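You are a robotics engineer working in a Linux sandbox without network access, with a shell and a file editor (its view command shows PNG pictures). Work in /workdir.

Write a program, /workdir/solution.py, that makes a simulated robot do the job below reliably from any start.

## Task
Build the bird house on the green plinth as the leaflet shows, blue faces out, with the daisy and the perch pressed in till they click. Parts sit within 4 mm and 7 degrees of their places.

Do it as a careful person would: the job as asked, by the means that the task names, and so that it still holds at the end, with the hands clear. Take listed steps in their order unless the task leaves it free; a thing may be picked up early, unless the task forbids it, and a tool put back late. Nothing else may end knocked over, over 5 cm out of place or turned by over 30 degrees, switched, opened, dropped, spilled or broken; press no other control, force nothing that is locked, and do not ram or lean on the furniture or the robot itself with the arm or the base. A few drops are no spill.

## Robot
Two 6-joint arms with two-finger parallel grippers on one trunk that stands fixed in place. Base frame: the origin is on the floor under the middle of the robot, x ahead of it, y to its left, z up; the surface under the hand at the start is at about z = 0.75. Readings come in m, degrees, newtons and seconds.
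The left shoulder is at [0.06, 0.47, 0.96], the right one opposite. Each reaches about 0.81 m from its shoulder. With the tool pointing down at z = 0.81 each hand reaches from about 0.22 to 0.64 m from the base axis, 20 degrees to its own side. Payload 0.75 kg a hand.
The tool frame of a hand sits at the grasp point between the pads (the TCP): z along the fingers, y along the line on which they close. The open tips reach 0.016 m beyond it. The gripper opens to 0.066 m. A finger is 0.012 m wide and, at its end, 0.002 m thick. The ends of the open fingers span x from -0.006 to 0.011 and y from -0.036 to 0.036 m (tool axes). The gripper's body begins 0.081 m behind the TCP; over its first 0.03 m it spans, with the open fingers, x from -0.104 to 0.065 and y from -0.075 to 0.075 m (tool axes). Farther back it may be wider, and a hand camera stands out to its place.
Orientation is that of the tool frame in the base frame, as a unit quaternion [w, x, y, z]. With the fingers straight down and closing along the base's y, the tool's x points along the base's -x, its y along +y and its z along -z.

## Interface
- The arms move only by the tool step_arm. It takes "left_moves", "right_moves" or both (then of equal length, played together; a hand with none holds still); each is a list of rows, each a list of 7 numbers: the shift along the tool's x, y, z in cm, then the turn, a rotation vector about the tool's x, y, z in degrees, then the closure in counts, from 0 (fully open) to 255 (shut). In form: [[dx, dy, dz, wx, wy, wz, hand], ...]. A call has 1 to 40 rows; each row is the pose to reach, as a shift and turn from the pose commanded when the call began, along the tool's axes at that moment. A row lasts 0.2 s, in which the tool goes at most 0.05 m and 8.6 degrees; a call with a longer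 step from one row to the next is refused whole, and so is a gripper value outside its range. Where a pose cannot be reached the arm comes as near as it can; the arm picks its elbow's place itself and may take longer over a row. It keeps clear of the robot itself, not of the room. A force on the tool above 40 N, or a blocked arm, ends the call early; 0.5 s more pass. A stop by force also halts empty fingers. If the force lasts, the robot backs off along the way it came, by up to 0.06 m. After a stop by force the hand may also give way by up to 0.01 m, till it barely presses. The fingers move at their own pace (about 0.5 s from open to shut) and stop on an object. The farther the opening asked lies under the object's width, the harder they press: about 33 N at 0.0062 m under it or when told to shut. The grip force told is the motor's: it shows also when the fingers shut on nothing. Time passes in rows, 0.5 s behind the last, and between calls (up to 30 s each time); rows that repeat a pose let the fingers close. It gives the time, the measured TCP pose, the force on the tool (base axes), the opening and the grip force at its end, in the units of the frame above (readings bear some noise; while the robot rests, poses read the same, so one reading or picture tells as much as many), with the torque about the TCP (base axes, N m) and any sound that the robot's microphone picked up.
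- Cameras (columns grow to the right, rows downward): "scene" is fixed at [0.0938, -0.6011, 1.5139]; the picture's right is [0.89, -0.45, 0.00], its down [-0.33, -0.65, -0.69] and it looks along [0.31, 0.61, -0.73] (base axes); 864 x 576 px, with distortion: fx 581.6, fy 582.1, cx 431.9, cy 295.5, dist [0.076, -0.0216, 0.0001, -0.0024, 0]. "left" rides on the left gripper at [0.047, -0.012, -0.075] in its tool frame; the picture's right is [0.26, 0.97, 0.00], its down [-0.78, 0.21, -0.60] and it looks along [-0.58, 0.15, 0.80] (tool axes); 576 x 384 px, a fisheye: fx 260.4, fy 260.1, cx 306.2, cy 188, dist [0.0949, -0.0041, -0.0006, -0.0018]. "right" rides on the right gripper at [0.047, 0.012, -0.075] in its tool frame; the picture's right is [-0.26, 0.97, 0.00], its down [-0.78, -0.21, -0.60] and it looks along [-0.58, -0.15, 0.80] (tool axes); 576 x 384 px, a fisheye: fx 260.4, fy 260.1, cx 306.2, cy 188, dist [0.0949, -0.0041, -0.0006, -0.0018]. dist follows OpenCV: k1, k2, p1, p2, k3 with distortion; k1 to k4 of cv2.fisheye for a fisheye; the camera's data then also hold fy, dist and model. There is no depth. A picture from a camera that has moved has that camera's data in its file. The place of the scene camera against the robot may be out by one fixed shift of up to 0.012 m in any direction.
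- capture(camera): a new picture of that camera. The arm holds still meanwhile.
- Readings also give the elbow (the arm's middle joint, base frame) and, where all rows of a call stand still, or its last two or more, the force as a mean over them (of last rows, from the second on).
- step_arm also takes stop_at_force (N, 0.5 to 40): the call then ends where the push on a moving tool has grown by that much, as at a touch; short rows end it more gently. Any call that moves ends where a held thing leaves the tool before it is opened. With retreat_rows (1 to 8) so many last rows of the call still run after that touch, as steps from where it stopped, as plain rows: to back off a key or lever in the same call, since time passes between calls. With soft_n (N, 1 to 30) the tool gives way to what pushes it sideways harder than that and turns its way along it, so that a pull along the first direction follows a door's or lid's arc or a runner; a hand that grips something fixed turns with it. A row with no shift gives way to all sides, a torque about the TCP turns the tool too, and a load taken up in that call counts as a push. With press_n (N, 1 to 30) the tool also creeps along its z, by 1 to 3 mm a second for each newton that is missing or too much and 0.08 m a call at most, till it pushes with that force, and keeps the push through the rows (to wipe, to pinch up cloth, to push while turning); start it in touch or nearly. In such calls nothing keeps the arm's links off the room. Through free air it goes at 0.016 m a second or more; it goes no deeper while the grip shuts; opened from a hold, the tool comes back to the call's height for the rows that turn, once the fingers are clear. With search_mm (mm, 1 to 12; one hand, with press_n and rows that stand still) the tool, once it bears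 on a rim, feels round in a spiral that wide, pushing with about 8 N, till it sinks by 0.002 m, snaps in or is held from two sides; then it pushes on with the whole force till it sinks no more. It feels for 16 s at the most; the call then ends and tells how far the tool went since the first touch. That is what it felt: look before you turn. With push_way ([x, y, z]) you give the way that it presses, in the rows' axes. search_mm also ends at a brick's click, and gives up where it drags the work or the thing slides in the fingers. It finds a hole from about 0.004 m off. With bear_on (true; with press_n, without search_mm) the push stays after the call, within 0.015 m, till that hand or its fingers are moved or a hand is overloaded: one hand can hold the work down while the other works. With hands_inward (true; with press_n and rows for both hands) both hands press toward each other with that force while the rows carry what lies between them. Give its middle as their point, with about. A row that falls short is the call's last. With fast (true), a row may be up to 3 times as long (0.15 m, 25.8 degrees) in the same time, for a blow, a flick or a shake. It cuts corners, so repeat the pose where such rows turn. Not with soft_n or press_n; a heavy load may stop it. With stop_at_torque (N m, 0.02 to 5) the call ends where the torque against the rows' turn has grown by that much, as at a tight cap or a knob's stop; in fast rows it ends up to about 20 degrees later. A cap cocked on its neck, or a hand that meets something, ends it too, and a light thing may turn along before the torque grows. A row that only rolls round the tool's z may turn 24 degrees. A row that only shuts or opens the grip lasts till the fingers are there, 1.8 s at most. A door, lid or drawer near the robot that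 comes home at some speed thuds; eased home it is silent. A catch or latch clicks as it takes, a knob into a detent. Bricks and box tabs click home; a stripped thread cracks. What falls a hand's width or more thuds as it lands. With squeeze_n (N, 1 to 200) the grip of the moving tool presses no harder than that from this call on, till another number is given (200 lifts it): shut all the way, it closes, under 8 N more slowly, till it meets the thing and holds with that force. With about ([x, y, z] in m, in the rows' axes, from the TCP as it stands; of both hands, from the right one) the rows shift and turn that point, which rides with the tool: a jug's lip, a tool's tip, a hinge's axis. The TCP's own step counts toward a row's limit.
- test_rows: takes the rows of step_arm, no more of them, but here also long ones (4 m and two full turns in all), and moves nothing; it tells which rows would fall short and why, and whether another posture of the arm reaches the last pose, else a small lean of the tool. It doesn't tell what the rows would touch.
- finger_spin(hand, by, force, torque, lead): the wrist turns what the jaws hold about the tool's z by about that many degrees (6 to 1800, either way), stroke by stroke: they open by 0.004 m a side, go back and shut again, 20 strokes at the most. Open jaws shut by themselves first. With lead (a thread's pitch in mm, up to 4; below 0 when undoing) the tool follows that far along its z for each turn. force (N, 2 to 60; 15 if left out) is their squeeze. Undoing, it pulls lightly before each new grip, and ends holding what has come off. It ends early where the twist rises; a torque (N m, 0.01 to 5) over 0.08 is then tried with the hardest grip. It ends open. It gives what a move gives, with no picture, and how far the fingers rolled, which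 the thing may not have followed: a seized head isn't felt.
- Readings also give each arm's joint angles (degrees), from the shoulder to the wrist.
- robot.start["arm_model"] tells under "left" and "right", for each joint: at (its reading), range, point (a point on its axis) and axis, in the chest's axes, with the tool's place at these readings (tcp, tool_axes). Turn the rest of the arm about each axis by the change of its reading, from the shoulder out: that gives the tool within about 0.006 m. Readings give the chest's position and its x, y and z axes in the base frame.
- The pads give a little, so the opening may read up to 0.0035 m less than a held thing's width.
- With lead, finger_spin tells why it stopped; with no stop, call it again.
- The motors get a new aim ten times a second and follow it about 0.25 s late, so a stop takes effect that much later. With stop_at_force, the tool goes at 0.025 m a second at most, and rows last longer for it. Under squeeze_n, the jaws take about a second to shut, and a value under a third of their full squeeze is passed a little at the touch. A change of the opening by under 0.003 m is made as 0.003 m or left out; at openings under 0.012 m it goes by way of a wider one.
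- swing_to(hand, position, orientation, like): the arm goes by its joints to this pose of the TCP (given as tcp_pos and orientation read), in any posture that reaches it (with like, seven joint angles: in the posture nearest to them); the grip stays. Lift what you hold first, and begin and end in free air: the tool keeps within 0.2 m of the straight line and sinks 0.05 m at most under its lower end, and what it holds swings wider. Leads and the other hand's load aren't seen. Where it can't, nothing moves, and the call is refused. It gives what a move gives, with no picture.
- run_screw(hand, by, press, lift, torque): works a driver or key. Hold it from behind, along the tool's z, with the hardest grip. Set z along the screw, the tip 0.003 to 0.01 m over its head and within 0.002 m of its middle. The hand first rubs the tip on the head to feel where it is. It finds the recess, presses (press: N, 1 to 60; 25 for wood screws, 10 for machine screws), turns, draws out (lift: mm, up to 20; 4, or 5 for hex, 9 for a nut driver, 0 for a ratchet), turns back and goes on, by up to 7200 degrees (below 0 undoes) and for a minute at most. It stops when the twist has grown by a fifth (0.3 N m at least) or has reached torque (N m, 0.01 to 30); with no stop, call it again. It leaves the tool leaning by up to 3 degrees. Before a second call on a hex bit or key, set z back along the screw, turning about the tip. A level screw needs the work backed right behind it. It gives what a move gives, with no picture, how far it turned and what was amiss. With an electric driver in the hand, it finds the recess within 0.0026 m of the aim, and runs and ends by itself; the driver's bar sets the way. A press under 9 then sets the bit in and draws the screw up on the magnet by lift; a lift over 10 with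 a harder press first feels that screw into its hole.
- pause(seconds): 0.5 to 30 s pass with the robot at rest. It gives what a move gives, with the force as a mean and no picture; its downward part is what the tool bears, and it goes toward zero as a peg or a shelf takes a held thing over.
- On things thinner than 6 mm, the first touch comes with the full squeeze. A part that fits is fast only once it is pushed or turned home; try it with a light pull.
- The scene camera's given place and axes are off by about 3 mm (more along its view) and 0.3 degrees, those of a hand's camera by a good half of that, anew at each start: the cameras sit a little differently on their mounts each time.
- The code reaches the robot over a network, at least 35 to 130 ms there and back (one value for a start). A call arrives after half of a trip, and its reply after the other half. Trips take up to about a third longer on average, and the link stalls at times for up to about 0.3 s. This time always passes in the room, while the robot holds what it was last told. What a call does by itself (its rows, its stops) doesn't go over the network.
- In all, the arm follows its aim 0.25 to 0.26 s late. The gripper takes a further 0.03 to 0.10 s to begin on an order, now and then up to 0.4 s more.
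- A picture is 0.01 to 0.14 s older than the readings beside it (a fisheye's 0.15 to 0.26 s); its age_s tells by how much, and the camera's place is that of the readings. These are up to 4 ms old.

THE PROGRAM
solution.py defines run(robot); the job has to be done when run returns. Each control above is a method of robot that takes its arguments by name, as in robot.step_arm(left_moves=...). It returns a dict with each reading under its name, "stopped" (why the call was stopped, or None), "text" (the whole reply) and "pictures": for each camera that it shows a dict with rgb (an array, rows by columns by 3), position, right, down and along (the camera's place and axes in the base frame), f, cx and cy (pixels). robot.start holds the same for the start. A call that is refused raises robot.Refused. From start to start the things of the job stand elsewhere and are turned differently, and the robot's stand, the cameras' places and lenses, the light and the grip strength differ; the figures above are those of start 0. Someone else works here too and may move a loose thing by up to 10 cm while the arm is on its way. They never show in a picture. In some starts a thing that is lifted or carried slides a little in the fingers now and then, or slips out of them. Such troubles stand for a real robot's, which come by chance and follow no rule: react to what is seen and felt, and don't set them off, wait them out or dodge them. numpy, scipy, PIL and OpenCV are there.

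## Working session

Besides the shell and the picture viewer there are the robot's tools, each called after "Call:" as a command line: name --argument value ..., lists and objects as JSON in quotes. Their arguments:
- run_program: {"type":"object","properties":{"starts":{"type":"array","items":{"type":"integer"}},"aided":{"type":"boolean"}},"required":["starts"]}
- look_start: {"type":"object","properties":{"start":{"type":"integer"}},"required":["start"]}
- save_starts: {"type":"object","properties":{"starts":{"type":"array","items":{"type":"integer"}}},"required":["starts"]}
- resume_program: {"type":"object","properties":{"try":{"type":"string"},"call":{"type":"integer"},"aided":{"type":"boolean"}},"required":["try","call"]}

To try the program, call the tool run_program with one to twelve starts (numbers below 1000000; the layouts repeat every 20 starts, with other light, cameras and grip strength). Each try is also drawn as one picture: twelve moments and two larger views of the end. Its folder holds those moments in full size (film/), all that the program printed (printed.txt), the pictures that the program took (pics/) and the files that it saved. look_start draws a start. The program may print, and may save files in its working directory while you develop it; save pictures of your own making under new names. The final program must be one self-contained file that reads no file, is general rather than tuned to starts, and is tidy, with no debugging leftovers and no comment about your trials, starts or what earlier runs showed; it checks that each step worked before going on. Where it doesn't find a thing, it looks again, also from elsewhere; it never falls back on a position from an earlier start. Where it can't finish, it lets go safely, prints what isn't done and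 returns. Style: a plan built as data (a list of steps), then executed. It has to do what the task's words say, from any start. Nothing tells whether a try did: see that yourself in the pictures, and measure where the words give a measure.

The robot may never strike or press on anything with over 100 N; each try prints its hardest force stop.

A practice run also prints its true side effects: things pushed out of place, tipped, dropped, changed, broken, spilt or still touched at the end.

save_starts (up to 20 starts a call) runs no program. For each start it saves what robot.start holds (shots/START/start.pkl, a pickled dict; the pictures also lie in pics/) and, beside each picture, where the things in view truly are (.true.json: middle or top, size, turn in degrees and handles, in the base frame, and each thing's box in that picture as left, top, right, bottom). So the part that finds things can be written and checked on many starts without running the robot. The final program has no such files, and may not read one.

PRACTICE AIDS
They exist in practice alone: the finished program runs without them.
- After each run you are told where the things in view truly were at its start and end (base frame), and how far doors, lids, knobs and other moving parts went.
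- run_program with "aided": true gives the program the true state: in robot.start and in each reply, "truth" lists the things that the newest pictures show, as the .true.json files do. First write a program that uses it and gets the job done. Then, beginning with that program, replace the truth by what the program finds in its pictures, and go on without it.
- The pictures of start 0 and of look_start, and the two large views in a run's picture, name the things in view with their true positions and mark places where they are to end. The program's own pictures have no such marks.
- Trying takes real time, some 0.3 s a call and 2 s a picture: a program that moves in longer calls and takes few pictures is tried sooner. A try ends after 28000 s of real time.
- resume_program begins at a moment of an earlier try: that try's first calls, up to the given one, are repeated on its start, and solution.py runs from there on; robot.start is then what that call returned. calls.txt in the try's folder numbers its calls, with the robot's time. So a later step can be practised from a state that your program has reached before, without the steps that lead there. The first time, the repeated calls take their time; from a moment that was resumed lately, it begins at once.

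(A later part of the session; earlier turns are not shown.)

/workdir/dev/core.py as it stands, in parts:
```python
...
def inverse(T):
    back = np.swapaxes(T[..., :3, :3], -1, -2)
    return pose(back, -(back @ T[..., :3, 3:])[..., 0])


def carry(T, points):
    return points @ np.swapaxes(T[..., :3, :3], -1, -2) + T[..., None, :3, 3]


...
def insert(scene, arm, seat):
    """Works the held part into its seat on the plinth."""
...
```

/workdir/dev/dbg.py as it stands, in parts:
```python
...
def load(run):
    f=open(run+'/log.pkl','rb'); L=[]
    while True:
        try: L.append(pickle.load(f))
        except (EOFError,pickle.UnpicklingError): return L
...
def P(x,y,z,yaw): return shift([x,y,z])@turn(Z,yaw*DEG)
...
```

```bash
cd /workdir && python3 - <<E
import sys,json; sys.path.insert(0,'dev')
from dbg import *
for i in range(20):
    T={}
    for cam in ('scene','left','right'):
        for t in json.load(open(f'shots/{i}/pics/000_{cam}.true.json'))['things']:
            if t['name']!='parts board' or t['centre'][1]<0: T[t['name']]=t
    b=T['parts board']; B=P(*b['centre'][:2],.75,b['yaw'])
    if i==0: print(list(T))
    s=''
    for n,home in (('perch peg',(120,-66)),('daisy ring',(52,-68)),('pitched roof',(-60,20))):
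        if n in T:
            t=T[n]; p=carry(inverse(B),np.array([t['centre']]))[0]*1e3
            s+=f" | {n[:5]} {(p[:2]-home).round()} z{p[2]:.0f} t{t.get('tilt')}"
    print(i,b['centre'][:2],b['yaw'],s, '| leaf',T.get('leaflet',{}).get('centre'))
E
cat src/65_planning.py
```

```text
['bird house plinth', 'grooved post', 'side wall', 'drilled gable', 'plain gable', 'picket fence', 'pitched roof', 'daisy ring', 'perch peg', 'parts board', 'leaflet']
0 [0.432, -0.233] -90.0  | perch [ 20. -15.] z17 t90 | daisy [-0. -0.] z17 t0 | pitch [-0.  0.] z59 t0 | leaf [0.65, -0.19, 0.883]
1 [0.412, -0.385] -91.0  | perch [-56.  26.] z17 t90 | daisy [-35. -29.] z17 t0 | pitch [-33.  12.] z59 t0 | leaf [0.651, -0.335, 0.883]
2 [0.415, -0.235] -90.0  | perch [ 37. 181.] z8 t90 | daisy [-0. -0.] z17 t0 | pitch [0. 0.] z59 t0 | leaf [0.649, -0.184, 0.883]
3 [0.479, -0.238] -91.0  | perch [ 1. 40.] z17 t90 | daisy [17. 29.] z17 t0 | pitch [-10. -66.] z59 t0 | leaf None
4 [0.372, -0.379] -92.0  | perch [ 43. 171.] z8 t90 | daisy [-1. -0.] z17 t0 | pitch [-1. -0.] z59 t0 | leaf [0.602, -0.322, 0.883]
5 [0.406, -0.233] -86.0  | perch [33. 42.] z14 t109 | daisy [1. 0.] z17 t0 | pitch [ 0. -1.] z59 t0 | leaf None
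6 [0.469, -0.333] -94.0  | perch [-147.  -45.] z13 t73 | daisy [-0.  0.] z17 t0 | pitch [-0. -1.] z59 t0 | leaf None
7 [0.417, -0.223] -91.0  | perch [-61. 157.] z17 t90 | daisy [ 0. -0.] z17 t0 | pitch [-0. -0.] z59 t0 | leaf [0.65, -0.19, 0.883]
8 [0.353, -0.272] -86.0  | perch [-0. -2.] z40 t0 | daisy [-1. -1.] z17 t0 | pitch [0. 0.] z59 t0 | leaf [0.597, -0.232, 0.883]
9 [0.43, -0.222] -91.0  | perch [-23.  21.] z17 t90 | daisy [ 0. -0.] z17 t0 | pitch [-0. -0.] z59 t0 | leaf None
10 [0.415, -0.235] -90.0  | perch [58. 37.] z8 t90 | daisy [105. -28.] z15 t28 | pitch [0. 0.] z59 t0 | leaf None
11 [0.415, -0.285] -90.0  | perch [-138.  -42.] z14 t108 | daisy [0. 0.] z17 t0 | pitch [0. 0.] z59 t0 | leaf None
12 [0.402, -0.271] -96.0  | perch [14. 37.] z17 t90 | daisy [-1. -0.] z17 t0 | pitch [0. 1.] z59 t0 | leaf None
13 [0.35, -0.177] -86.0  | perch [-75.  87.] z17 t90 | daisy [19. 18.] z17 t0 | pitch [0. 0.] z59 t0 | leaf [0.584, -0.134, 0.883]
14 [0.365, -0.323] -90.0  | perch [-26. -17.] z17 t90 | daisy [-52. -29.] z17 t0 | pitch [0. 0.] z59 t0 | leaf None
15 [0.349, -0.222] -85.0  | perch [-0.  0.] z40 t0 | daisy [0. 0.] z17 t0 | pitch [-0.  0.] z59 t0 | leaf None
16 [0.34, -0.333] -90.0  | perch [-14.  42.] z17 t90 | daisy [1. 0.] z17 t0 | pitch [ 0. -0.] z59 t0 | leaf [0.6, -0.28, 0.883]
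17 [0.365, -0.285] -90.0  | perch [-12. 151.] z17 t90 | daisy [0. 0.] z17 t0 | pitch [0. 0.] z59 t0 | leaf [0.589, -0.15, 0.883]
18 [0.4, -0.386] -92.0  | perch [0. 1.] z40 t0 | daisy [ 0. -0.] z17 t0 | pitch [ 0. -0.] z59 t0 | leaf [0.631, -0.336, 0.883]
19 [0.354, -0.161] -90.0  | perch [ 12. -20.] z17 t90 | daisy [-0.  0.] z17 t0 | pitch [0. 0.] z59 t0 | leaf [0.607, -0.135, 0.883]
# ---------------------------------------------------------------------------------- clear passages

FAR = 0.032
TABLE = Shape(500).block(rectangle(700, 0, 1000, 2400), -150, 0).done()
UNSEEN = Shape(500).block(rectangle(700, 0, 1000, 2400), 700, 940).block(rectangle(900, 0, 700, 2400), 700, 1050).done()
PEDESTAL = Shape(200).block(rectangle(-15, 0, 150, 150), -400, -20).done()
TRUNK = Shape(500).block(rectangle(0, 0, 390, 2000), 0, 855).done()


def clearance(movers, obstacles, least=-2 * MM):
    """The gap, from about least up to FAR, between (shape, stack of poses) pairs and (shape, pose) pairs."""
    count = max(len(poses) for _, poses in movers)
    gaps = np.full(count, FAR)
    for (shape, poses), (obstacle, T) in product(movers, obstacles):
        relative = np.broadcast_to(inverse(T) @ poses, (count, 4, 4))
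        coarse = max(0, shape.spacing - 6) * 0.4 * MM
        rough = obstacle.distance(carry(relative, shape.middle[None]))[:, 0] - shape.radius - coarse
        near = np.nonzero((rough < gaps) & (gaps > least))[0]
        for part in np.array_split(near, len(near) // 200 + 1):
            points = carry(relative[part], shape.skin)
            close = length(points - obstacle.middle) < obstacle.radius + FAR
            distances = np.full(close.shape, FAR + coarse)
            distances[close] = obstacle.distance(points[close])
            gaps[part] = np.minimum(gaps[part], distances.min(1, initial=np.inf) - coarse)
    return gaps


def strain(joints):
    """How awkward postures are; infinite outside the working range."""
    room = np.nan_to_num(np.minimum(joints - LOWEST, HIGHEST - joints), nan=-1)
    cost = np.exp(-np.abs(room) / (12 * DEG)).sum(-1) + 0.3 * np.nan_to_num(joints[..., 3]) ** 2
    return np.where((room > 0).all(-1), cost, np.inf)


class Passage:
    """The room that one arm has among obstacles. A load is a (shape, pose in the hand) pair."""

    def __init__(self, arm, obstacles, opening, load=None):
        self.linkage, self.obstacles, self.opening, self.load = arm.linkage, obstacles, opening, load

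    def gaps(self, joints):
        gaps = np.full(len(joints), -np.inf)
        able = np.isfinite(joints).all(1)
        if able.any():
            *hand, wrist, lower, upper = self.linkage.pieces(joints[able], (self.opening * np.ones(len(joints)))[able])
            if self.load:
                hand.append((self.load[0], hand[0][1] @ self.load[1]))
            gaps[able] = np.min([clearance([*hand, wrist, lower], [*self.obstacles, (TRUNK, SAME)]),
                                 clearance(hand, [lower]) + 0.012,
                                 clearance(hand, [upper, (PEDESTAL, shift(self.linkage.shoulder))]) - 0.002], axis=0)
        return gaps

    def steps(self, start, end, way=0.035, angle=7.5 * DEG):
        """Joint angles from start to end, without start, so that the tool's steps stay short."""
        poses = self.linkage.tool(np.linspace(start, end, 9))
        ways, angles = apart(poses[:-1], poses[1:])
        return np.linspace(start, end, int(8 * max(ways.max() / way, angles.max() / angle)) + 2)[1:]

    def way_out(self, joints):
        """The joint angles along the straight way that gets out of a tight spot best, from these on."""
        T, ways = self.linkage.tool(joints), []
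        for direction in unit(np.array([*product((0, 1, -1), repeat=3)][1:])) @ T[:3, :3].T:
            line = self.linkage.solve(shift(np.outer(np.arange(9) * 0.008, direction)) @ T)
            gaps = self.gaps(line)
            gaps[~np.logical_and.accumulate(gaps > gaps[0] - MM)] = -np.inf
            ways.append((gaps.max() + 0.01 * direction[2], line[:gaps.argmax() + 1]))
        return max(ways, key=lambda way: way[0])[1]

    def route(self, start, end, dice):
        """A clear way from one posture to another, or None."""
        if not np.isfinite(end).all():
            return None
        if (way := self.direct_route(start, end, dice)) is None:
            out, back = self.way_out(start), self.way_out(end)
            if (way := self.direct_route(out[-1], back[-1], dice)) is not None:
                return np.r_[out, way, back[::-1]]
        return way

    def direct_route(self, start, end, dice, margin=0.018):
        """A clear way in joint space, straight or by way of one or two other postures."""
        ends = self.gaps(np.array([start, end]))

        def clear(*corners):
            joints = np.concatenate([self.steps(a, b, 0.015, 4 * DEG) for a, b in zip(corners, corners[1:])])
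            near = [gap - 2 * MM + 0.03 * length(joints - q) for gap, q in zip(ends, (start, end))]
            return (self.gaps(joints) > np.minimum(margin, np.minimum(*near))).all()

        def detours(q, scatter):
            lifted = self.linkage.solve(shift(np.outer([0.05, 0.1, 0.16], Z)) @ self.linkage.tool(q))
            joints = np.r_[lifted, q + dice.normal(size=(60, 6)) * scatter * DEG]
            joints = joints[np.isfinite(strain(joints))]
            return joints[self.gaps(joints) > margin]

        def corners():
            yield start, end
            for scatter in (15, 30, 50):
                middles = np.r_[detours((start + end) / 2, scatter), detours(start, scatter), detours(end, scatter)]
                middles = middles[np.argsort(length(middles - start) + length(middles - end))]
                from_start, to_end = [], []
                for q in middles[:40]:
                    leaves, arrives = clear(start, q), clear(q, end)
                    if leaves and arrives:
                        yield start, q, end
                    from_start += [q] * int(leaves)
                    to_end += [q] * int(arrives)
                yield from ((start, a, b, end) for a, b in product(from_start[:6], to_end[:6]))

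        for way in corners():
            if clear(*way):
                return np.concatenate([self.steps(a, b) for a, b in zip(way, way[1:])])
        return None
```

```bash
cd /workdir && cat src/76_grips.py src/78_handling.py
```

```text
# ------------------------------------------------------------------------------------ choosing grips

STANDOFFS = np.array([0.045, 0.06, 0.075, 0.09])
BRUSH = -2 * MM
# Costs: of passing a part to the other hand, and of trying again by a grip that has failed.
HAND_OVER, SETBACK = 3.0, 4.0
TIP = np.array([4, 0, 11]) * MM
NOTCH = turn(Z, 22.5 * DEG)[:3, 0]
HALVES = QUARTERS[::2]
SYMMETRIES = {"fence": HALVES, "roof": HALVES, "daisy": turn(Z, np.arange(8) * 45 * DEG), "perch": turn(Z, np.arange(24) * 15 * DEG)}


@dataclass
class Grip:
    """A hand's pose in a part's frame and the part's width there, or a stack of such.

    With the opening the fingers clear the part, and backed by the standoff they are free of it.
    """
    pose: np.ndarray
    width: np.ndarray
    opening: np.ndarray
    standoff: np.ndarray
    cost: np.ndarray

    def __getitem__(self, index):
        return Grip(*(field[index] for field in vars(self).values()))

    def backed(self, way):
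        return self.pose @ shift(np.multiply.outer(way, -Z))

    def alike(self, kind):
        """The grips that a part's symmetry makes of this one, along a last axis."""
        poses = SYMMETRIES.get(kind, SAME[None]) @ self.pose[..., None, :, :]
        return Grip(poses, *(np.multiply.outer(v, np.ones(poses.shape[-3])) for v in list(vars(self).values())[1:]))


def pinches(width, closing, approach, points, leans, cost=0.0, pad=PAD, slack=14):
    """The fields of the grips that put the pads on points (mm), leaning about the line on which they close."""
    found = []
    for point, lean, y in product(points, leans, (closing, -closing)):
        z = turn(closing, lean * DEG)[:3, :3] @ approach
        T = pose(np.c_[np.cross(y, z), y, z], np.array(point) * MM) @ shift(-pad)
        found.append((T, width * MM, min((width + slack) * MM, WIDEST), STANDOFFS[0], cost))
    return found


def workable(kind, found):
    """The grips in which only the pads come near the part: a row for each, with those that are alike."""
    grips, part = Grip(*map(np.array, zip(*found))), [(SHAPES[kind], SAME)]

    def finger_gaps(way):
        across = np.outer(grips.opening / 2, Y)
        return clearance([(finger, grips.backed(way) @ shift(side * across)) for finger, side in zip(FINGERS, (1, -1))], part)

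    grips.standoff = STANDOFFS[sum(finger_gaps(way) < 12 * MM for way in STANDOFFS[:-1])]
    palms = [(draw_palm(side), grips.pose) for side in (1, -1)]
    return grips[(finger_gaps(0) > 1.5 * MM) & (clearance(palms, part) > 6 * MM)].alike(kind)


def panel_grips(top, sides):
    found = pinches(6, Y, -Z, top, range(-75, 76, 15))
    for side in (1, -1):
        found += pinches(6, Y, -side * X, [(side * x, 0, z) for x, z in sides], range(-40, 41, 20), 0.5)
    return found


GABLE_GRIPS = panel_grips([(0, 0, 132), (22, 0, 112), (-22, 0, 112)], [(28, 40), (28, 70)])
GRIPS = {kind: workable(kind, found) for kind, found in {
    "post": [grip for axis in (X, Y) for z, cost in ((50, 0), (75, 0.1), (100, 0.6))
             for grip in pinches(22, axis, -Z, [(0, 0, z)], range(-105, 106, 15), cost)],
    "wall": panel_grips([(0, 0, 80), (18, 0, 82), (-18, 0, 82)], [(28, 35), (28, 60)]),
    "plain gable": GABLE_GRIPS,
    "drilled gable": GABLE_GRIPS,
    "fence": pinches(6, Y, -Z, [(x, 0, 46) for x in (-24, -8, 8, 24)], range(-70, 71, 10), slack=10)[::2]
             + pinches(60, X, -Z, [(0, 0, 44)], range(-90, 91, 10), 1.5)[::2],
    "daisy": pinches(49, NOTCH, -Z, [(0, 0, 14.5)], range(-60, 61, 10), 0, TIP, 12)[::2]
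             + pinches(49, NOTCH, Z, [(0, 0, 7.5)], (-20, 0, 20), 0, TIP, 12)[::2],
    "perch": pinches(11.2, X, -Z, [(0, 0, 18), (0, 0, 27)], range(-120, -39, 10), 0, TIP, 8)
             + pinches(16, X, -Z, [(0, 0, 42)], range(-120, 1, 15), 1.5, TIP, 7)
             + pinches(49, Z, -Y, [(0, 0, 24.5)], [0], 1.5, TIP, 8),
    "roof": [grip for y, cost in ((0, 0), (18, 0.6), (36, 2))
             for grip in pinches(14, X, -Z, [(0, y, 92)], range(-75, 76, 15), cost, TIP)],
}.items()}


def rising(T, *heights):
    """A part's poses as it moves along its own z."""
    return T @ shift(np.outer(heights, Z))


def lifting(part):
    return shift(np.outer([0.002, 0.03], Z)) @ part.pose()


def holding_costs(fixtures, arm, grips, track):
    """What it costs to take or leave a part at the first pose of a track, and to move it along the track."""
    flat = grips[grips.width > 0]
    coming = [track[0] @ flat.backed(way) for way in (flat.standoff, flat.standoff / 2)]
    joints = arm.linkage.solve(np.array([*coming, *(T @ flat.pose for T in track)]))
    steps = np.nan_to_num(np.abs(np.diff(joints, axis=0)), nan=np.pi).max((0, 2))
    costs = np.where(steps < 50 * DEG, strain(joints).max(0) + 2 * steps, np.inf)
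    gaps = np.full(len(costs), FAR)
    for stage in np.roll(joints, -2, 0):
        able = np.nonzero(np.isfinite(costs) & (gaps > BRUSH))[0]
        gaps[able] = np.minimum(gaps[able], Passage(arm, fixtures, flat.opening[able]).gaps(stage[able]))
    tightness = 4 * np.exp(-gaps.clip(BRUSH) / 0.004) + 2 * np.exp(-gaps.clip(BRUSH) / 0.0012)
    return np.where(gaps > BRUSH, costs + tightness, np.inf).reshape(grips.width.shape)


def taking_costs(giver, given, taker, grips, needs):
    """What it costs to take a part out of a hand by each grip, added to the needs of its row."""
    held = [giver.linkage.hand_pieces(given.backed(way), given.opening) for way in (0, 0.02)]
    gaps = np.where(needs[:, None] < needs.min() + 4, FAR, 0 * grips.width)
    for share, pieces in ((0, held[0]), (0.4, held[0]), (1, held[0]), (0, held[1])):
        able = gaps > 4 * MM
        hands = taker.linkage.hand_pieces(grips[able].backed(share * grips.standoff[able]), grips.opening[able])
        gaps[able] = np.minimum(gaps[able], clearance(hands, pieces, 4 * MM))
    return HAND_OVER + needs[:, None] + np.where(gaps > 4 * MM, 6 * np.exp(-gaps.clip(0) / 0.008), np.inf)


def meeting(scene, part, arms, grips):
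    """The cost and pose of a part in the air where two arms can have it by their grips."""
    dice, count = scene.dice, 6000
    places = dice.uniform([0.32, -0.15, 0.9], [0.48, 0.15, 1.15], (count, 3))
    poses = pose(Rotation.random(count, dice).as_matrix(), places) @ shift(-part.shape.middle)
    joints = np.array([[arm.linkage.solve(poses @ grip.backed(way)) for way in (0, grip.standoff)] for arm, grip in zip(arms, grips)])
    steps = np.nan_to_num(np.abs(joints[:, 0] - joints[:, 1]), nan=np.pi).max((0, 2))
    costs = strain(joints).max(1).sum(0) + np.where(steps < 30 * DEG, 2 * steps, np.inf)
    costs += 4 * (places[:, 2] - 1) + 8 * part.shape.size * (1 - poses[:, 2, 2])
    best, fixtures = np.argsort(costs)[:min(40, np.isfinite(costs).sum())], scene.fixtures(part)
    for arm, grip, stages in zip(arms, grips, joints):
        for stage in stages:
            best = best[Passage(arm, fixtures, grip.opening, (part.shape, inverse(grip.pose))).gaps(stage[best]) > 0.022]
    return (costs[best[0]], poses[best[0]]) if len(best) else (np.inf, None)


@dataclass
class Way:
    """How a part gets to its seat: one arm holds it so, and may have to pass it to the other."""
    cost: float
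    part: Thing = None
    arm: Arm = None
    grip: Grip = None
    next_grip: Grip = None
    meeting: np.ndarray = None
    symmetry: np.ndarray = None


def cheaper(*ways):
    return min(ways, key=lambda way: way.cost)


def seating_costs(scene, arm, part, track):
    grips = GRIPS[part.kind]
    return (holding_costs(scene.fixtures(part), arm, grips, track) + grips.cost).min(1)


def passing(scene, offers, needs, best):
    """The best of a given way and those that go on from offers by a hand-over. Needs are each arm's costs by rows of grips."""
    for offer in sorted(offers, key=lambda offer: offer.cost + needs[scene.other(offer.arm)].min())[:40]:
        grips, taker = GRIPS[offer.part.kind], scene.other(offer.arm)
        if offer.cost + HAND_OVER + needs[taker].min() >= best.cost - 1.5:
            break
        costs = offer.cost + taking_costs(offer.arm, offer.grip, taker, grips, needs[taker])
        for index in np.c_[np.unravel_index(np.argsort(costs, None)[:8], costs.shape)]:
            cost, grip = costs[tuple(index)], grips[tuple(index)]
            if cost < best.cost - 1:
                awkward, T = meeting(scene, offer.part, (offer.arm, taker), (offer.grip, grip))
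                best = cheaper(best, replace(offer, cost=cost + awkward / 2, next_grip=grip, meeting=T))
    return best


def with_hand_overs(scene, offers, needs, best):
    """The best of a given way, those with one hand-over, and those where the other hand gives the part back."""
    best = passing(scene, offers, needs, best)
    if offers and best.cost > cheaper(*offers).cost + 3 * HAND_OVER + 3:
        grips, arm = GRIPS[offers[0].part.kind], cheaper(*offers).arm
        helper = scene.other(arm)
        back = [taking_costs(helper, grips[row, 0], arm, grips, needs[arm]).min() for row in range(len(grips.width))]
        best = passing(scene, offers, {arm: needs[arm] + np.inf, helper: back + grips.cost[:, 0] / 2 + 1}, best)
    return best


def way_from_hand(scene, arm, track):
    """The best way for a held part to get to the seat where a track begins."""
    part = arm.load
    offer = Way(0, part, arm, replace(arm.grip, pose=inverse(part.local)))
    alike = offer.grip.alike(part.kind)
    costs = holding_costs(scene.fixtures(part), arm, alike, track)
    direct = replace(offer, cost=costs.min() + arm.grip.cost, symmetry=alike.pose[costs.argmin()] @ part.local)
    if direct.cost < 3 * HAND_OVER:
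        return direct
    return with_hand_overs(scene, [offer], {hand: seating_costs(scene, hand, part, track) for hand in scene.arms}, direct)


def way_from_table(scene, parts, track):
    """The best way for one of several like parts to get to the seat where a track begins."""
    grips, best, offers = GRIPS[parts[0].kind], Way(np.inf), []
    needs = {arm: seating_costs(scene, arm, parts[0], track) for arm in scene.arms}
    for part, arm in product(parts, scene.arms):
        costs = holding_costs(scene.fixtures(part), arm, grips, lifting(part))
        for index in zip(*np.nonzero(np.isfinite(costs))):
            best = cheaper(best, Way(costs[index] + needs[arm][index[0]], part, arm, grips[index]))
            offers.append(Way(costs[index] + grips.cost[index] / 2, part, arm, grips[index]))
    return with_hand_overs(scene, offers, needs, best)
# ----------------------------------------------------------------------------------- handling parts

def sight_of(scene, arm, part):
    """Takes a picture that has to show a part about where it is thought to be."""
    if not shown(scene.observe([arm], [part]), part):
        raise Missing(part)


def pinch(scene, arm, part, grip):
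    """Closes in on a part, correcting by sight, and shuts the fingers on it."""
    if Passage(arm, scene.fixtures(), np.linspace(0, WIDEST, 6)).gaps(np.tile(arm.joints(), (6, 1))).min() < 0.01:
        scene.park(arm)
    arm.set_opening(grip.opening)
    scene.go(arm, arm.linkage.solve(part.pose() @ grip.backed(grip.standoff)))
    for way, within in ((0.022, 2 * MM), (0, 1.2 * MM)):
        sight_of(scene, arm, part)
        arm.move(part.pose() @ grip.backed(way), 0.01, within)
    arm.grip = replace(grip, cost=0.0)
    arm.set_opening(0)
    if abs(arm.opening + PAD_GIVE - grip.width) > 2.5 * MM:
        raise Missing(part)


def load(arm, part):
    """Notes that a part now goes with a hand, midway between the pads."""
    part.put(arm.hand, part.pose(), spread(1.5, 2), arm.hand.pose())
    arm.load = part


def let_go(arm):
    """Takes the strain out of the arm, opens the fingers and backs away."""
    arm.ease()
    arm.set_opening(arm.grip.opening)
    way, arm.load, arm.grip = arm.grip.standoff, None, None
    arm.move(arm.hand.pose() @ shift(-way * Z), 0.01)


def take(scene, arm, part, grip):
    scene.park(scene.other(arm))
    pinch(scene, arm, part, grip)
    part.origin = part.pose()
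    load(arm, part)


def pick_up(scene, way):
    take(scene, way.arm, way.part, way.grip)
    way.arm.move(shift(0.03 * Z) @ way.arm.hand.pose(), 0.008)
    sight_of(scene, way.arm, way.part)


def hand_over(scene, way):
    giver, taker, part = way.arm, scene.other(way.arm), way.part
    scene.go(giver, giver.linkage.solve(way.meeting @ inverse(part.local)))
    pinch(scene, taker, part, way.next_grip)
    load(taker, part)
    let_go(giver)
    sight_of(scene, taker, part)
    scene.park(giver)
```

```bash
cd /workdir && cat src/80_fitting.py; cat tmp/ov.py
```

```text
# ------------------------------------------------------------------------------------ fitting parts
# The arms are less exact than the fits. So a part goes in tilted, one corner first: that corner is
# pushed into the opening's corner, and the part is then wiggled upright.

@dataclass
class Fit:
    """How a kind of part enters its opening. Pairs are along the part's x and y, in millimetres and degrees."""
    depth: float
    corner: tuple
    tilt: tuple
    inset: tuple
    sink: float
    wiggle: float
    sideways: float = 1.0


FITS = {
    "post": Fit(20, (11, 11), (8, 8), (3.5, 3.5), 2.6, 2),
    "wall": Fit(95, (43, 3), (0, 12), (0, 2.2), 1.0, 1),
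    "plain gable": Fit(95, (43, 3), (3, 12), (1, 2.2), 1.0, 1),
    "drilled gable": Fit(95, (43, 3), (3, 12), (1, 2.2), 1.0, 1),
    "fence": Fit(20, (30, 3), (5, 12), (3, 2.2), 0.9, 1.5),
    "perch": Fit(5, (2.8, 2.8), (9, 9), (1.8, 1.8), 1.4, 3, 2),
    "daisy": Fit(5, (9.2, 9.2), (5, 5), (2.2, 2.2), 2.5, 3, 1.5),
    "roof": Fit(6, (50, 50), (0, 0), (0, 0), 5, 0.5),
}
SNAPPING = ("perch", "daisy")


def measure(scene, arm, seat, part):
    """Looks anew at the house, a seat's base and a part, with both cameras."""
    plinth, = scene.all("plinth")
    for thing in [plinth, *(thing for thing in scene.things if thing.parent is plinth)]:
        thing.unsettle()
    if part is arm.load:
        part.unsettle(np.clip(length(part.local[:3, 3] - PAD) / 0.05, 0.3, 1))
    photos = scene.observe(scene.arms, [seat.base, part])
    for thing in (seat.base, part):
        if not shown(photos, thing):
            raise Missing(thing)


@dataclass
class Seat:
    """Where a part belongs on another thing."""
    base: Thing
    local: np.ndarray

    def pose(self):
        return self.base.pose() @ self.local

    def error(self, part):
        """How far a part's middle is from its place here, and by what angle it is turned."""
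        T = self.pose()
        if part.kind in SNAPPING:
            return apart(T, part.pose())[0], length(T[:3, 2] - part.pose()[:3, 2])
        ways, angles = apart(T @ SYMMETRIES.get(part.kind, SAME[None]), part.pose(), part.shape.middle)
        return ways[angles.argmin()], angles.min()

    def withdraw(self, arm):
        """Draws a held part straight back if it is in this seat or close before it."""
        place, clear = (inverse(self.pose()) @ arm.load.pose())[:3, 3], FITS[arm.load.kind].depth * MM + 0.025
        if length(place[:2]) < 0.02 and -0.02 < place[2] < clear - 0.005:
            arm.move(shift((clear - place[2]) * self.pose()[:3, 2]) @ arm.hand.pose(), 0.008)


class Entry:
    """The way of a held part into its seat, by one of its corners. Heights count from the seat."""

    def __init__(self, arm, seat, sides):
        self.arm, self.part, self.seat = arm, arm.load, seat
        self.fit = fit = FITS[self.part.kind]
        self.sides, self.rim = np.array([*sides, 0]), fit.depth * MM
        self.corner, self.inset = (self.sides * [*pair, 0] * MM for pair in (fit.corner, fit.inset))
        self.axis = np.cross(Z, self.sides * [*fit.tilt, 0]) * DEG

    def target(self, height, tilt=0.0, inset=0.0, yaw=0.0):
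        return (self.seat.pose() @ shift(height * Z - inset * self.inset)
                @ turn(self.axis, tilt, self.corner) @ turn(Z, yaw * DEG, self.corner))

    def heights(self):
        """How high the leading corner and the opposite one are."""
        return carry(inverse(self.target(0)) @ self.part.pose(), np.array([self.corner, -self.corner]))[:, 2]

    def offset(self):
        """How far the part's end is off the opening's axis."""
        return length((inverse(self.target(0)) @ self.part.pose())[:2, 3])

    def inside(self):
        return self.heights().max() < self.rim - 1.5 * MM and self.offset() < 6 * MM

    def joints(self, poses):
        return self.arm.linkage.solve(np.array(poses) @ inverse(self.part.local))

    def postures(self):
        return self.joints([self.target(self.rim + 0.015, 1, 1), self.target(self.rim, 1),
                            self.target(self.rim), self.target(self.rim / 2), self.target(0)])

    def press(self, poses, sideways, down):
        force = self.sides * np.sign([*self.fit.tilt, 0]) * sideways - down * Z
        self.arm.press(poses, self.target(0)[:3, :3] @ force, self.corner)

    def wiggle(self, start, end, tilts, sideways, down):
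        yaws = self.fit.wiggle * np.array([0.5, 1, 0.5, -0.3, -1, -0.5, 0.3, 0])
        heights, tilts = np.linspace(start, end, 9)[1:], np.linspace(*tilts, 9)[1:]
        self.press([self.target(h, tilt, 0, yaw) for h, tilt, yaw in zip(heights, tilts, yaws)], sideways, down)

    def hover(self):
        arm, grip = self.arm, inverse(self.part.local)
        if self.heights().min() < self.rim + 3 * MM:
            rise = self.target(0)[:3, 2] * (self.rim + 6 * MM - self.heights().min())
            arm.move(shift(rise) @ arm.hand.pose(), 0.005)
        arm.move(self.target(self.rim + 4 * MM, 1, 1) @ grip, 0.005, 1.2 * MM, carry(self.part.local, self.corner[None])[0])

    def enter(self):
        floor = self.rim - self.fit.sink * MM
        for down in (1, 3, 5):
            self.press(between(self.part.pose(), self.target(floor, 1, 1), 3), 0, down)
            if self.heights()[0] < floor + 0.6 * MM:
                break
        for tilts in ((1, 1), (1, 0.66), (0.66, 0.33), (0.33, 0), (0, 0)):
            floor = max(0, min(floor, self.heights()[0] - MM))
            self.wiggle(floor, floor, tilts, self.fit.sideways, 1)
        self.arm.ease()

    def push_home(self):
        stalls = 0
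        while self.heights()[0] > 0.8 * MM and stalls < 3:
            height = self.heights()[0]
            step = min(height, np.clip(0.7 * (self.rim - height), 0.003, 0.012))
            if stalls:
                self.wiggle(height, height - min(step, 0.003), (0, 0), 0, 1 + 3 * stalls)
            else:
                self.press([self.target(h) for h in np.linspace(height, height - step, 4)[1:]], 0, 2)
            stalls = stalls + 1 if height - self.heights()[0] < 0.3 * min(step, 0.004) else 0
        self.arm.ease()


def entries(scene, arm, seat):
    """The ways by which the held part can go in, the handiest first.

    A round part leads with its upper rim: the gable then rides up on it and centres itself.
    """
    options = [(sides, 0) for sides in product((1, -1), repeat=2)]
    if arm.load.kind in SNAPPING:
        up = np.arctan2(*seat.pose()[2, 1::-1]) / DEG
        options = [(arc(0, 0, np.sqrt(2), [up + angle])[0], abs(angle) / 30) for angle in (0, 20, -20, 60, -60, 120, -120, 180)]
    room, ways = Passage(arm, scene.fixtures(), arm.opening), []
    for sides, cost in options:
        postures = (way := Entry(arm, seat, sides)).postures()
        ways.append((cost + strain(postures).max() + 4 * np.exp(-room.gaps(postures[:2]).min().clip(-0.1) / 0.004), way))
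    ways.sort(key=lambda way: way[0])
    if ways[0][0] > 50:
        raise Trouble(f"the {arm.load.kind} cannot be tilted over its place")
    return [way for cost, way in ways if cost < ways[0][0] + 1.5]


def approach(scene, entry):
    """Brings the held part before its opening."""
    if entry.offset() > 0.012 or entry.heights().min() > entry.rim + 0.03:
        scene.go(entry.arm, entry.joints([entry.target(entry.rim + 0.02, 1, 1)])[0])


def swept(ways):
    """The room that the working arm needs for these entries."""
    arm = ways[0].arm
    room = [piece for way in ways for joints in way.postures() for piece in arm.linkage.pieces(joints, arm.grip.opening)[:5]]
    return room + [(arm.load.shape, ways[0].target(height)) for height in (0, ways[0].rim + 0.015)]


def watch(scene, ways, before):
    """Brings the free hand's camera to the opening, out of the working arm's way, and looks."""
    entry, arm = ways[0], ways[0].arm
    corners = level(rectangle(0, 0, *np.multiply(entry.fit.corner, 2) + 2), -1) * MM
    places = carry(np.array([entry.target(entry.rim + 3 * MM), entry.part.pose()]), corners).reshape(-1, 3)
    distance = 0.11 + 2 * length(entry.corner)
    before.append(scene.face(scene.other(arm), places.mean(0), distance, [entry.part], before, places, swept(ways), steep=0))
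    measure(scene, arm, entry.seat, entry.part)


def insert(scene, arm, seat):
    """Works the held part into its seat on the plinth."""
    before = []
    approach(scene, entries(scene, arm, seat)[0])
    for attempt in range(10):
        if attempt % 3 == 0:
            watch(scene, entries(scene, arm, seat), before)
        ways = entries(scene, arm, seat)
        entry = ways[attempt % len(ways)]
        if not entry.inside() or (attempt % 2 == 0 and attempt):
            entry.hover()
            entry.enter()
            measure(scene, arm, seat, arm.load)
        if entry.inside():
            entry.push_home()
            measure(scene, arm, seat, arm.load)
            if max(entry.heights().mean(), entry.offset()) < (3.8 if attempt else 3) * MM:
                return
    raise Trouble(f"the {arm.load.kind} does not go in")


def leave(scene, arm, seat):
    """Lets go of a part in its seat, and sees that it stays."""
    part = arm.load
    spin = heading(inverse(seat.pose()) @ part.pose()) * (part.kind in SNAPPING)
    part.put(seat.base, seat.pose() @ turn(Z, spin), spread(0.5, [0.7, 0.7, 3 if spin else 0.7]))
    let_go(arm)
    measure(scene, arm, seat, part)
import sys,glob,json; sys.path.insert(0,'dev')
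from dbg import *
from PIL import Image
def pics(run):
    calls=[int(l.split()[0]) for l in open(run+'/calls.txt') if l.split()[-1]=='capture']
    fs=sorted((f for f in glob.glob(run+'/pics/*.png') if '/000_' not in f),key=lambda f:int(f.split('/')[-1].split('_')[0]))
    assert len(fs)<=len(calls),(len(fs),len(calls)); calls=calls[-len(fs):] if glob.glob(run+'/state0.pkl')==[] else calls
    return dict(zip(calls,fs))
def pic(f):
    j=json.load(open(f[:-4]+'.json')); j['rgb']=np.array(Image.open(f).convert('RGB')); return j
def state(run,n):
    sc=pickle.load(open(f'{run}/state{n}.pkl','rb'))
    for t in sc.things: t.shape=SHAPES[t.kind]
    return sc
if __name__=='__main__':
    # ov.py RUN STATE [crop x0 y0 x1 y1]: overlays on the last picture of each camera before that state
    run=glob.glob('runs/'+sys.argv[1]+'*')[0]; n=int(sys.argv[2]); Pm=pics(run); sc=state(run,n); out=[]
    for arm in sc.arms:
        k=max(k for k in Pm if k<=n and arm.name in Pm[k].split('/')[-1]); print(k,Pm[k])
        out.append(overlay(sc,View(pic(Pm[k]),arm.cast),arm,sc=1.5))
    cv2.imwrite('tmp/a.jpg',np.hstack(out))
```

```bash
cd /workdir && cat src/60_arm.py src/79_plinth.py
```

```text
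# ------------------------------------------------------------------------------------ moving an arm

JOINT_STIFFNESS = np.array([66, 280, 280, 62, 140, 50])
FRICTION_LAG = np.array([0.11, 0.28, 0.13, 0.11, 0.11, 0.14]) * DEG
LAG_PER_TORQUE = 0.068 * DEG
SAG_PER_TORQUE = np.array([0, 0.145, 0.125, 0.75, 0.2, 0]) * DEG
MODEL_ERROR = spread(0.7, 0.15)
LONGEST_LEAD = 0.064
PAD_GIVE = 1.1 * MM
PAD = np.array([3, 0, 6]) * MM


class Arm:
    """One arm: its readings, its command, and the estimated frames of its hand and camera.

    The joints are springs with friction. Commands lead the way by what the friction holds back, and
    lie beyond the wanted pose by what it takes to push.
    """

    def __init__(self, scene, name):
        self.scene, self.name, belief, start = scene, name, scene.belief, scene.robot.start
        self.linkage = Linkage(belief, np.add(start["arm_model"][name]["point"][1], start["chest position"]))
        self.hand = Frame(belief, self.linkage, SAME, MODEL_ERROR)
        self.cast = None
        self.lens = View(start["pictures"][name], np.zeros(2))
        self.closure = 0
        self.load, self.grip = None, None
        self.adrift = True
        self.trim = np.zeros(6)
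        self.note(start)
        self.command = self.reading
        mount = inverse(self.reading) @ camera_reading(start["pictures"][name])
        self.camera = Frame(belief, self.hand, mount, spread([1.2, 1.2, 2.2], 0.2))

    def note(self, reply):
        """Takes in a reply's readings. What was learnt of the hand's local error fades as it travels."""
        before, self.reply = self.linkage.read, reply
        self.reading = pose(Rotation.from_quat(np.roll(reply[f"{self.name}_orientation"], -1)).as_matrix(),
                            reply[f"{self.name}_tcp_pos"])
        self.opening = reply[f"{self.name}_width"]
        self.linkage.note(self.reading)
        travel = length(self.linkage.read - before)
        kept = np.exp(-travel / (40 * DEG)) * (0.97 if travel > 0.3 * DEG else 0.998)
        self.trim *= kept ** 2
        self.hand.local = motion(kept * twist(self.hand.local))
        self.hand.fade(kept)
        self.hand.loosen(MODEL_ERROR * np.sqrt(1 - kept ** 2))

    def joints(self):
        return self.linkage.solve(self.hand.pose())

    def empty(self):
        return self.opening < 2 * MM

    def pieces(self):
        return self.linkage.pieces(self.joints(), self.opening)

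    def anchor(self):
        """Makes the commanded pose a known one; rows count from it. In a tight spot that has to wait."""
        self.command, self.adrift = self.linkage.tool(self.holding(self.linkage.read)), True
        quaternion = np.roll(Rotation.from_matrix(self.command[:3, :3]).as_quat(), 1)
        with suppress(Trouble):
            self.scene.call("swing_to", hand=self.name, position=self.command[:3, 3].tolist(),
                            orientation=quaternion.tolist(), like=self.reply[f"{self.name}_joint angles"])
            self.adrift = False

    def send(self, aims, **options):
        """Commands joint angles, a row each, with rows added where the steps are too long."""
        if not np.isfinite(aims).all():
            raise Trouble(f"the {self.name} arm does not reach that far")
        poses = [self.command]
        for T in self.linkage.tool(np.array(aims)):
            way, angle = apart(poses[-1], T)
            poses += list(between(poses[-1], T, int(max(way / 0.048, angle / (8.4 * DEG))) + 1))
        for chunk in np.array_split(poses[1:], (len(poses) + 19) // 21):
            steps = twist(inverse(self.command) @ chunk)
            rows = np.c_[steps[:, :3] * 100, steps[:, 3:] / DEG].tolist()
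            self.scene.call("step_arm", **{f"{self.name}_moves": [[*row, self.closure] for row in rows]}, **options)
            self.command = chunk[-1]
            if self.reply["stopped"] or "out of reach" in self.reply["text"]:
                reason = self.reply["stopped"] or "out of reach"
                for arm in self.scene.arms:
                    arm.anchor()
                raise Trouble(f"the {self.name} arm was held up: {reason}")
            if self.load and self.empty():
                raise Trouble(f"the {self.load.kind} slipped out of the fingers")

    def to_readings(self, joints):
        """What the joints will read when they truly stand so."""
        joints = self.linkage.solve(self.linkage.tool(joints) @ inverse(self.hand.local))
        return joints - self.linkage.excess(joints - self.linkage.excess(joints))

    def holding(self, readings):
        """The command that holds the joints at these readings."""
        return readings - SAG_PER_TORQUE * self.linkage.weight(readings) + self.trim

    def give(self, joints, force, point):
        """How far the command has to lie beyond the joints for a force at a point."""
        give = self.linkage.screws(joints).T @ np.r_[force, np.cross(point, force)] / JOINT_STIFFNESS
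        most = LONGEST_LEAD / max(0.56, length((point - self.linkage.shoulder)[:2]))
        return give.clip(-most, most)

    def follow(self, joints, push=0.0, relax=True):
        """Goes through true joint angles, a row each, and comes to rest. A push is given as from give."""
        wanted = self.to_readings(joints)
        lag, aims = np.zeros(6), []
        for q, step in zip(wanted, np.diff(wanted, axis=0, prepend=[self.linkage.read])):
            most = FRICTION_LAG + LAG_PER_TORQUE * np.abs(self.linkage.weight(q))
            lag = np.clip(lag + 12 * step, -most, most)
            aims.append(self.holding(q) + lag)
        aims = np.array(aims) + push
        self.send([*aims, aims[-1], aims[-1], *([self.holding(wanted[-1])] if relax else [])])
        return wanted[-1] - self.linkage.read

    def line(self, T, step=0.015):
        """True joint angles along the straight way to a hand pose."""
        way, angle = apart(self.hand.pose(), T)
        return self.linkage.solve(between(self.hand.pose(), T, int(max(way, angle * 0.15) / step) + 1))

    def move(self, T, step=0.015, within=np.inf, point=PAD):
        """Goes straight to a hand pose, and corrects until a point of the hand is near enough."""
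        left = self.follow(self.line(T, step))
        for _ in range(4):
            if apart(self.hand.pose(), T, point)[0] < within:
                break
            self.trim += 0.7 * np.clip(left, -0.4 * DEG, 0.4 * DEG)
            left = self.follow(self.line(T))

    def press(self, poses, force, point):
        """Moves the load through poses, pushing with a force at one of its points."""
        poses = np.array(poses)
        joints = self.linkage.solve(poses @ inverse(self.load.local))
        pushes = [self.give(q, force, place) for q, (place,) in zip(joints, carry(poses, point[None]))]
        self.follow(joints, np.array(pushes), relax=False)

    def bear(self, force):
        """Pushes with the pads from where the hand is."""
        joints = self.joints()
        self.follow(np.array([joints] * 2), self.give(joints, force, carry(self.hand.pose(), PAD[None])[0]), relax=False)

    def ease(self):
        """Stops pushing: the command goes to where the arm is."""
        self.send([self.holding(self.linkage.read)] * 2)

    def set_opening(self, opening):
        self.closure = int(np.clip(round(255 * (1 - opening / WIDEST)), 0, 255))
        self.send([self.linkage.solve(self.command)] * 4)
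# -------------------------------------------------------------------------------- turning the plinth
# The arms are stiff along their reach and soft across it. So the plinth is first turned till the
# house's front looks toward the arm that will press the daisy in.

FRONT = at(0, -35, 26)
FRAMEWORK = [("post", at(-50, 65, 6, -90)), ("post", at(50, 65, 6, 180)), ("post", at(-50, -35, 6)), ("post", at(50, -35, 6, 90)),
             ("wall", at(-50, 15, 26, -90)), ("wall", at(50, 15, 26, 90)),
             ("plain gable", at(0, 65, 26, 180)), ("drilled gable", FRONT)]
PERCH_HOLE, DAISY_HOLE = at(0, 2, 25) @ UPRIGHT, at(0, 2, 70) @ UPRIGHT
SOCKET_GRIPS = Grip(*map(np.array, zip(*pinches(34, X, -Z, [(np.sign(x) * 78, y, 22) for x, y in SOCKETS], range(-20, 21, 10), 0, TIP))))


def on_table(scene, x, y, yaws):
    return shift([x, y, scene.table.pose()[2, 3]]) @ turn(Z, yaws)


def turning(start, end):
    """Headings in short steps, the shorter way round."""
    angle = wrapped(end - start)
    return start + np.linspace(0, angle, int(abs(angle) / (7 * DEG)) + 2)


def best_stand(scene):
    """The pose of the plinth that suits the work best, among those that it can be turned to."""
    (plinth,), (daisy,), boards = scene.all("plinth"), scene.all("daisy"), scene.all("left board") + scene.all("right board")
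    arm, grips, stands = scene.arms[int(daisy.middle()[1] < plinth.middle()[1])], GRIPS["daisy"], []
    things = [thing for thing in scene.things if thing.known and thing is not plinth]
    around = [(thing.shape, thing.pose()) for thing in things]
    staying = scene.fixtures(plinth, daisy, *(thing for thing in things if thing.kind in dict(FRAMEWORK)))
    picks = holding_costs(scene.fixtures(daisy), arm, grips, lifting(daisy)).min(1).clip(0, 3 * HAND_OVER)
    x0, y0, _ = np.mean([board.middle() for board in boards], axis=0)
    for x, askew in product(x0 + np.arange(-0.06, 0.07, 0.02), np.arange(-30, 46, 15) * DEG):
        yaw = np.arctan2(*([x, y0, 0] - arm.linkage.shoulder)[1::-1]) - 90 * DEG + askew
        ys, yaws = y0 + np.arange(-0.04, 0.04, 0.003), turning(heading(plinth.pose()), yaw)
        sweeps = np.array([shift(4 * MM * Z) @ on_table(scene, x, y, yaws) for y in ys])
        gaps = clearance([(plinth.shape, sweeps.reshape(-1, 4, 4))], around, -FAR).reshape(len(ys), -1)
        rooms = (np.exp(-gaps.min(1) / 0.004) + 2 * np.exp(-gaps[:, -1] / 0.006)) / 2
        T = on_table(scene, x, ys[rooms.argmin()], yaw)
        house = [(plinth.shape, T)] + [(SHAPES[kind], T @ seat) for kind, seat in FRAMEWORK]
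        seats = holding_costs(staying + house, arm, grips, rising(T @ FRONT @ DAISY_HOLE, 0, 0.02)).min(1)
        stands.append(((picks + seats).min() + rooms.min() + (askew / (30 * DEG)) ** 2 + 25 * abs(x - 0.365), T))
    return min(stands, key=lambda stand: stand[0])[1]


def stroke(scene, plinth, track):
    """An arm, a grip, and as much of a track as the arm can slide the plinth along."""
    for strokes in range(1, 5):
        part = track[:len(track) // strokes + 1]
        costs = np.array([holding_costs(scene.fixtures(plinth), arm, SOCKET_GRIPS, part) for arm in scene.arms])
        costs += 3 * (1 + SOCKET_GRIPS.pose[:, 2, 2]) ** 0.5
        if costs.min() < 2.5 + strokes:
            i, k = np.unravel_index(costs.argmin(), costs.shape)
            return scene.arms[i], SOCKET_GRIPS[k], part
    raise Trouble("neither hand can move the plinth")


def drag(arm, track):
    """Slides the load along a track. The soft waist is led by as much as it lags."""
    lead = np.zeros(6)
    for joints in arm.linkage.solve(track @ inverse(arm.load.local)):
        lead[0] = np.clip(lead[0] + 0.7 * arm.follow(joints[None], lead, relax=False)[0], -4 * DEG, 4 * DEG)


def turn_plinth(scene):
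    (plinth,), goal = scene.all("plinth"), best_stand(scene)
    for _ in range(7):
        start = plinth.pose()
        way, angle = apart(start, goal)
        if way < 0.012 and angle < 6 * DEG:
            return
        turns = on_table(scene, *goal[:2, 3], turning(heading(start), heading(goal)))
        arm, grip, track = stroke(scene, plinth, np.r_[[start], between(start, turns[0], int(way / 0.01) + 1), turns])
        take(scene, arm, plinth, grip)
        try:
            drag(arm, track[1:])
        finally:
            set_down(scene, plinth, plinth.pose())
            let_go(arm)
        for thing in scene.things:
            if thing.parent is scene.table:
                thing.loosen(SLIDE, axes_of(thing.shape, thing.pose()))
        sight_of(scene, arm, plinth)
        look_round(scene, plinth.middle(), 0.3, 2, [plinth], arm, doubtful=[plinth])
    raise Trouble("the plinth does not come round")
```

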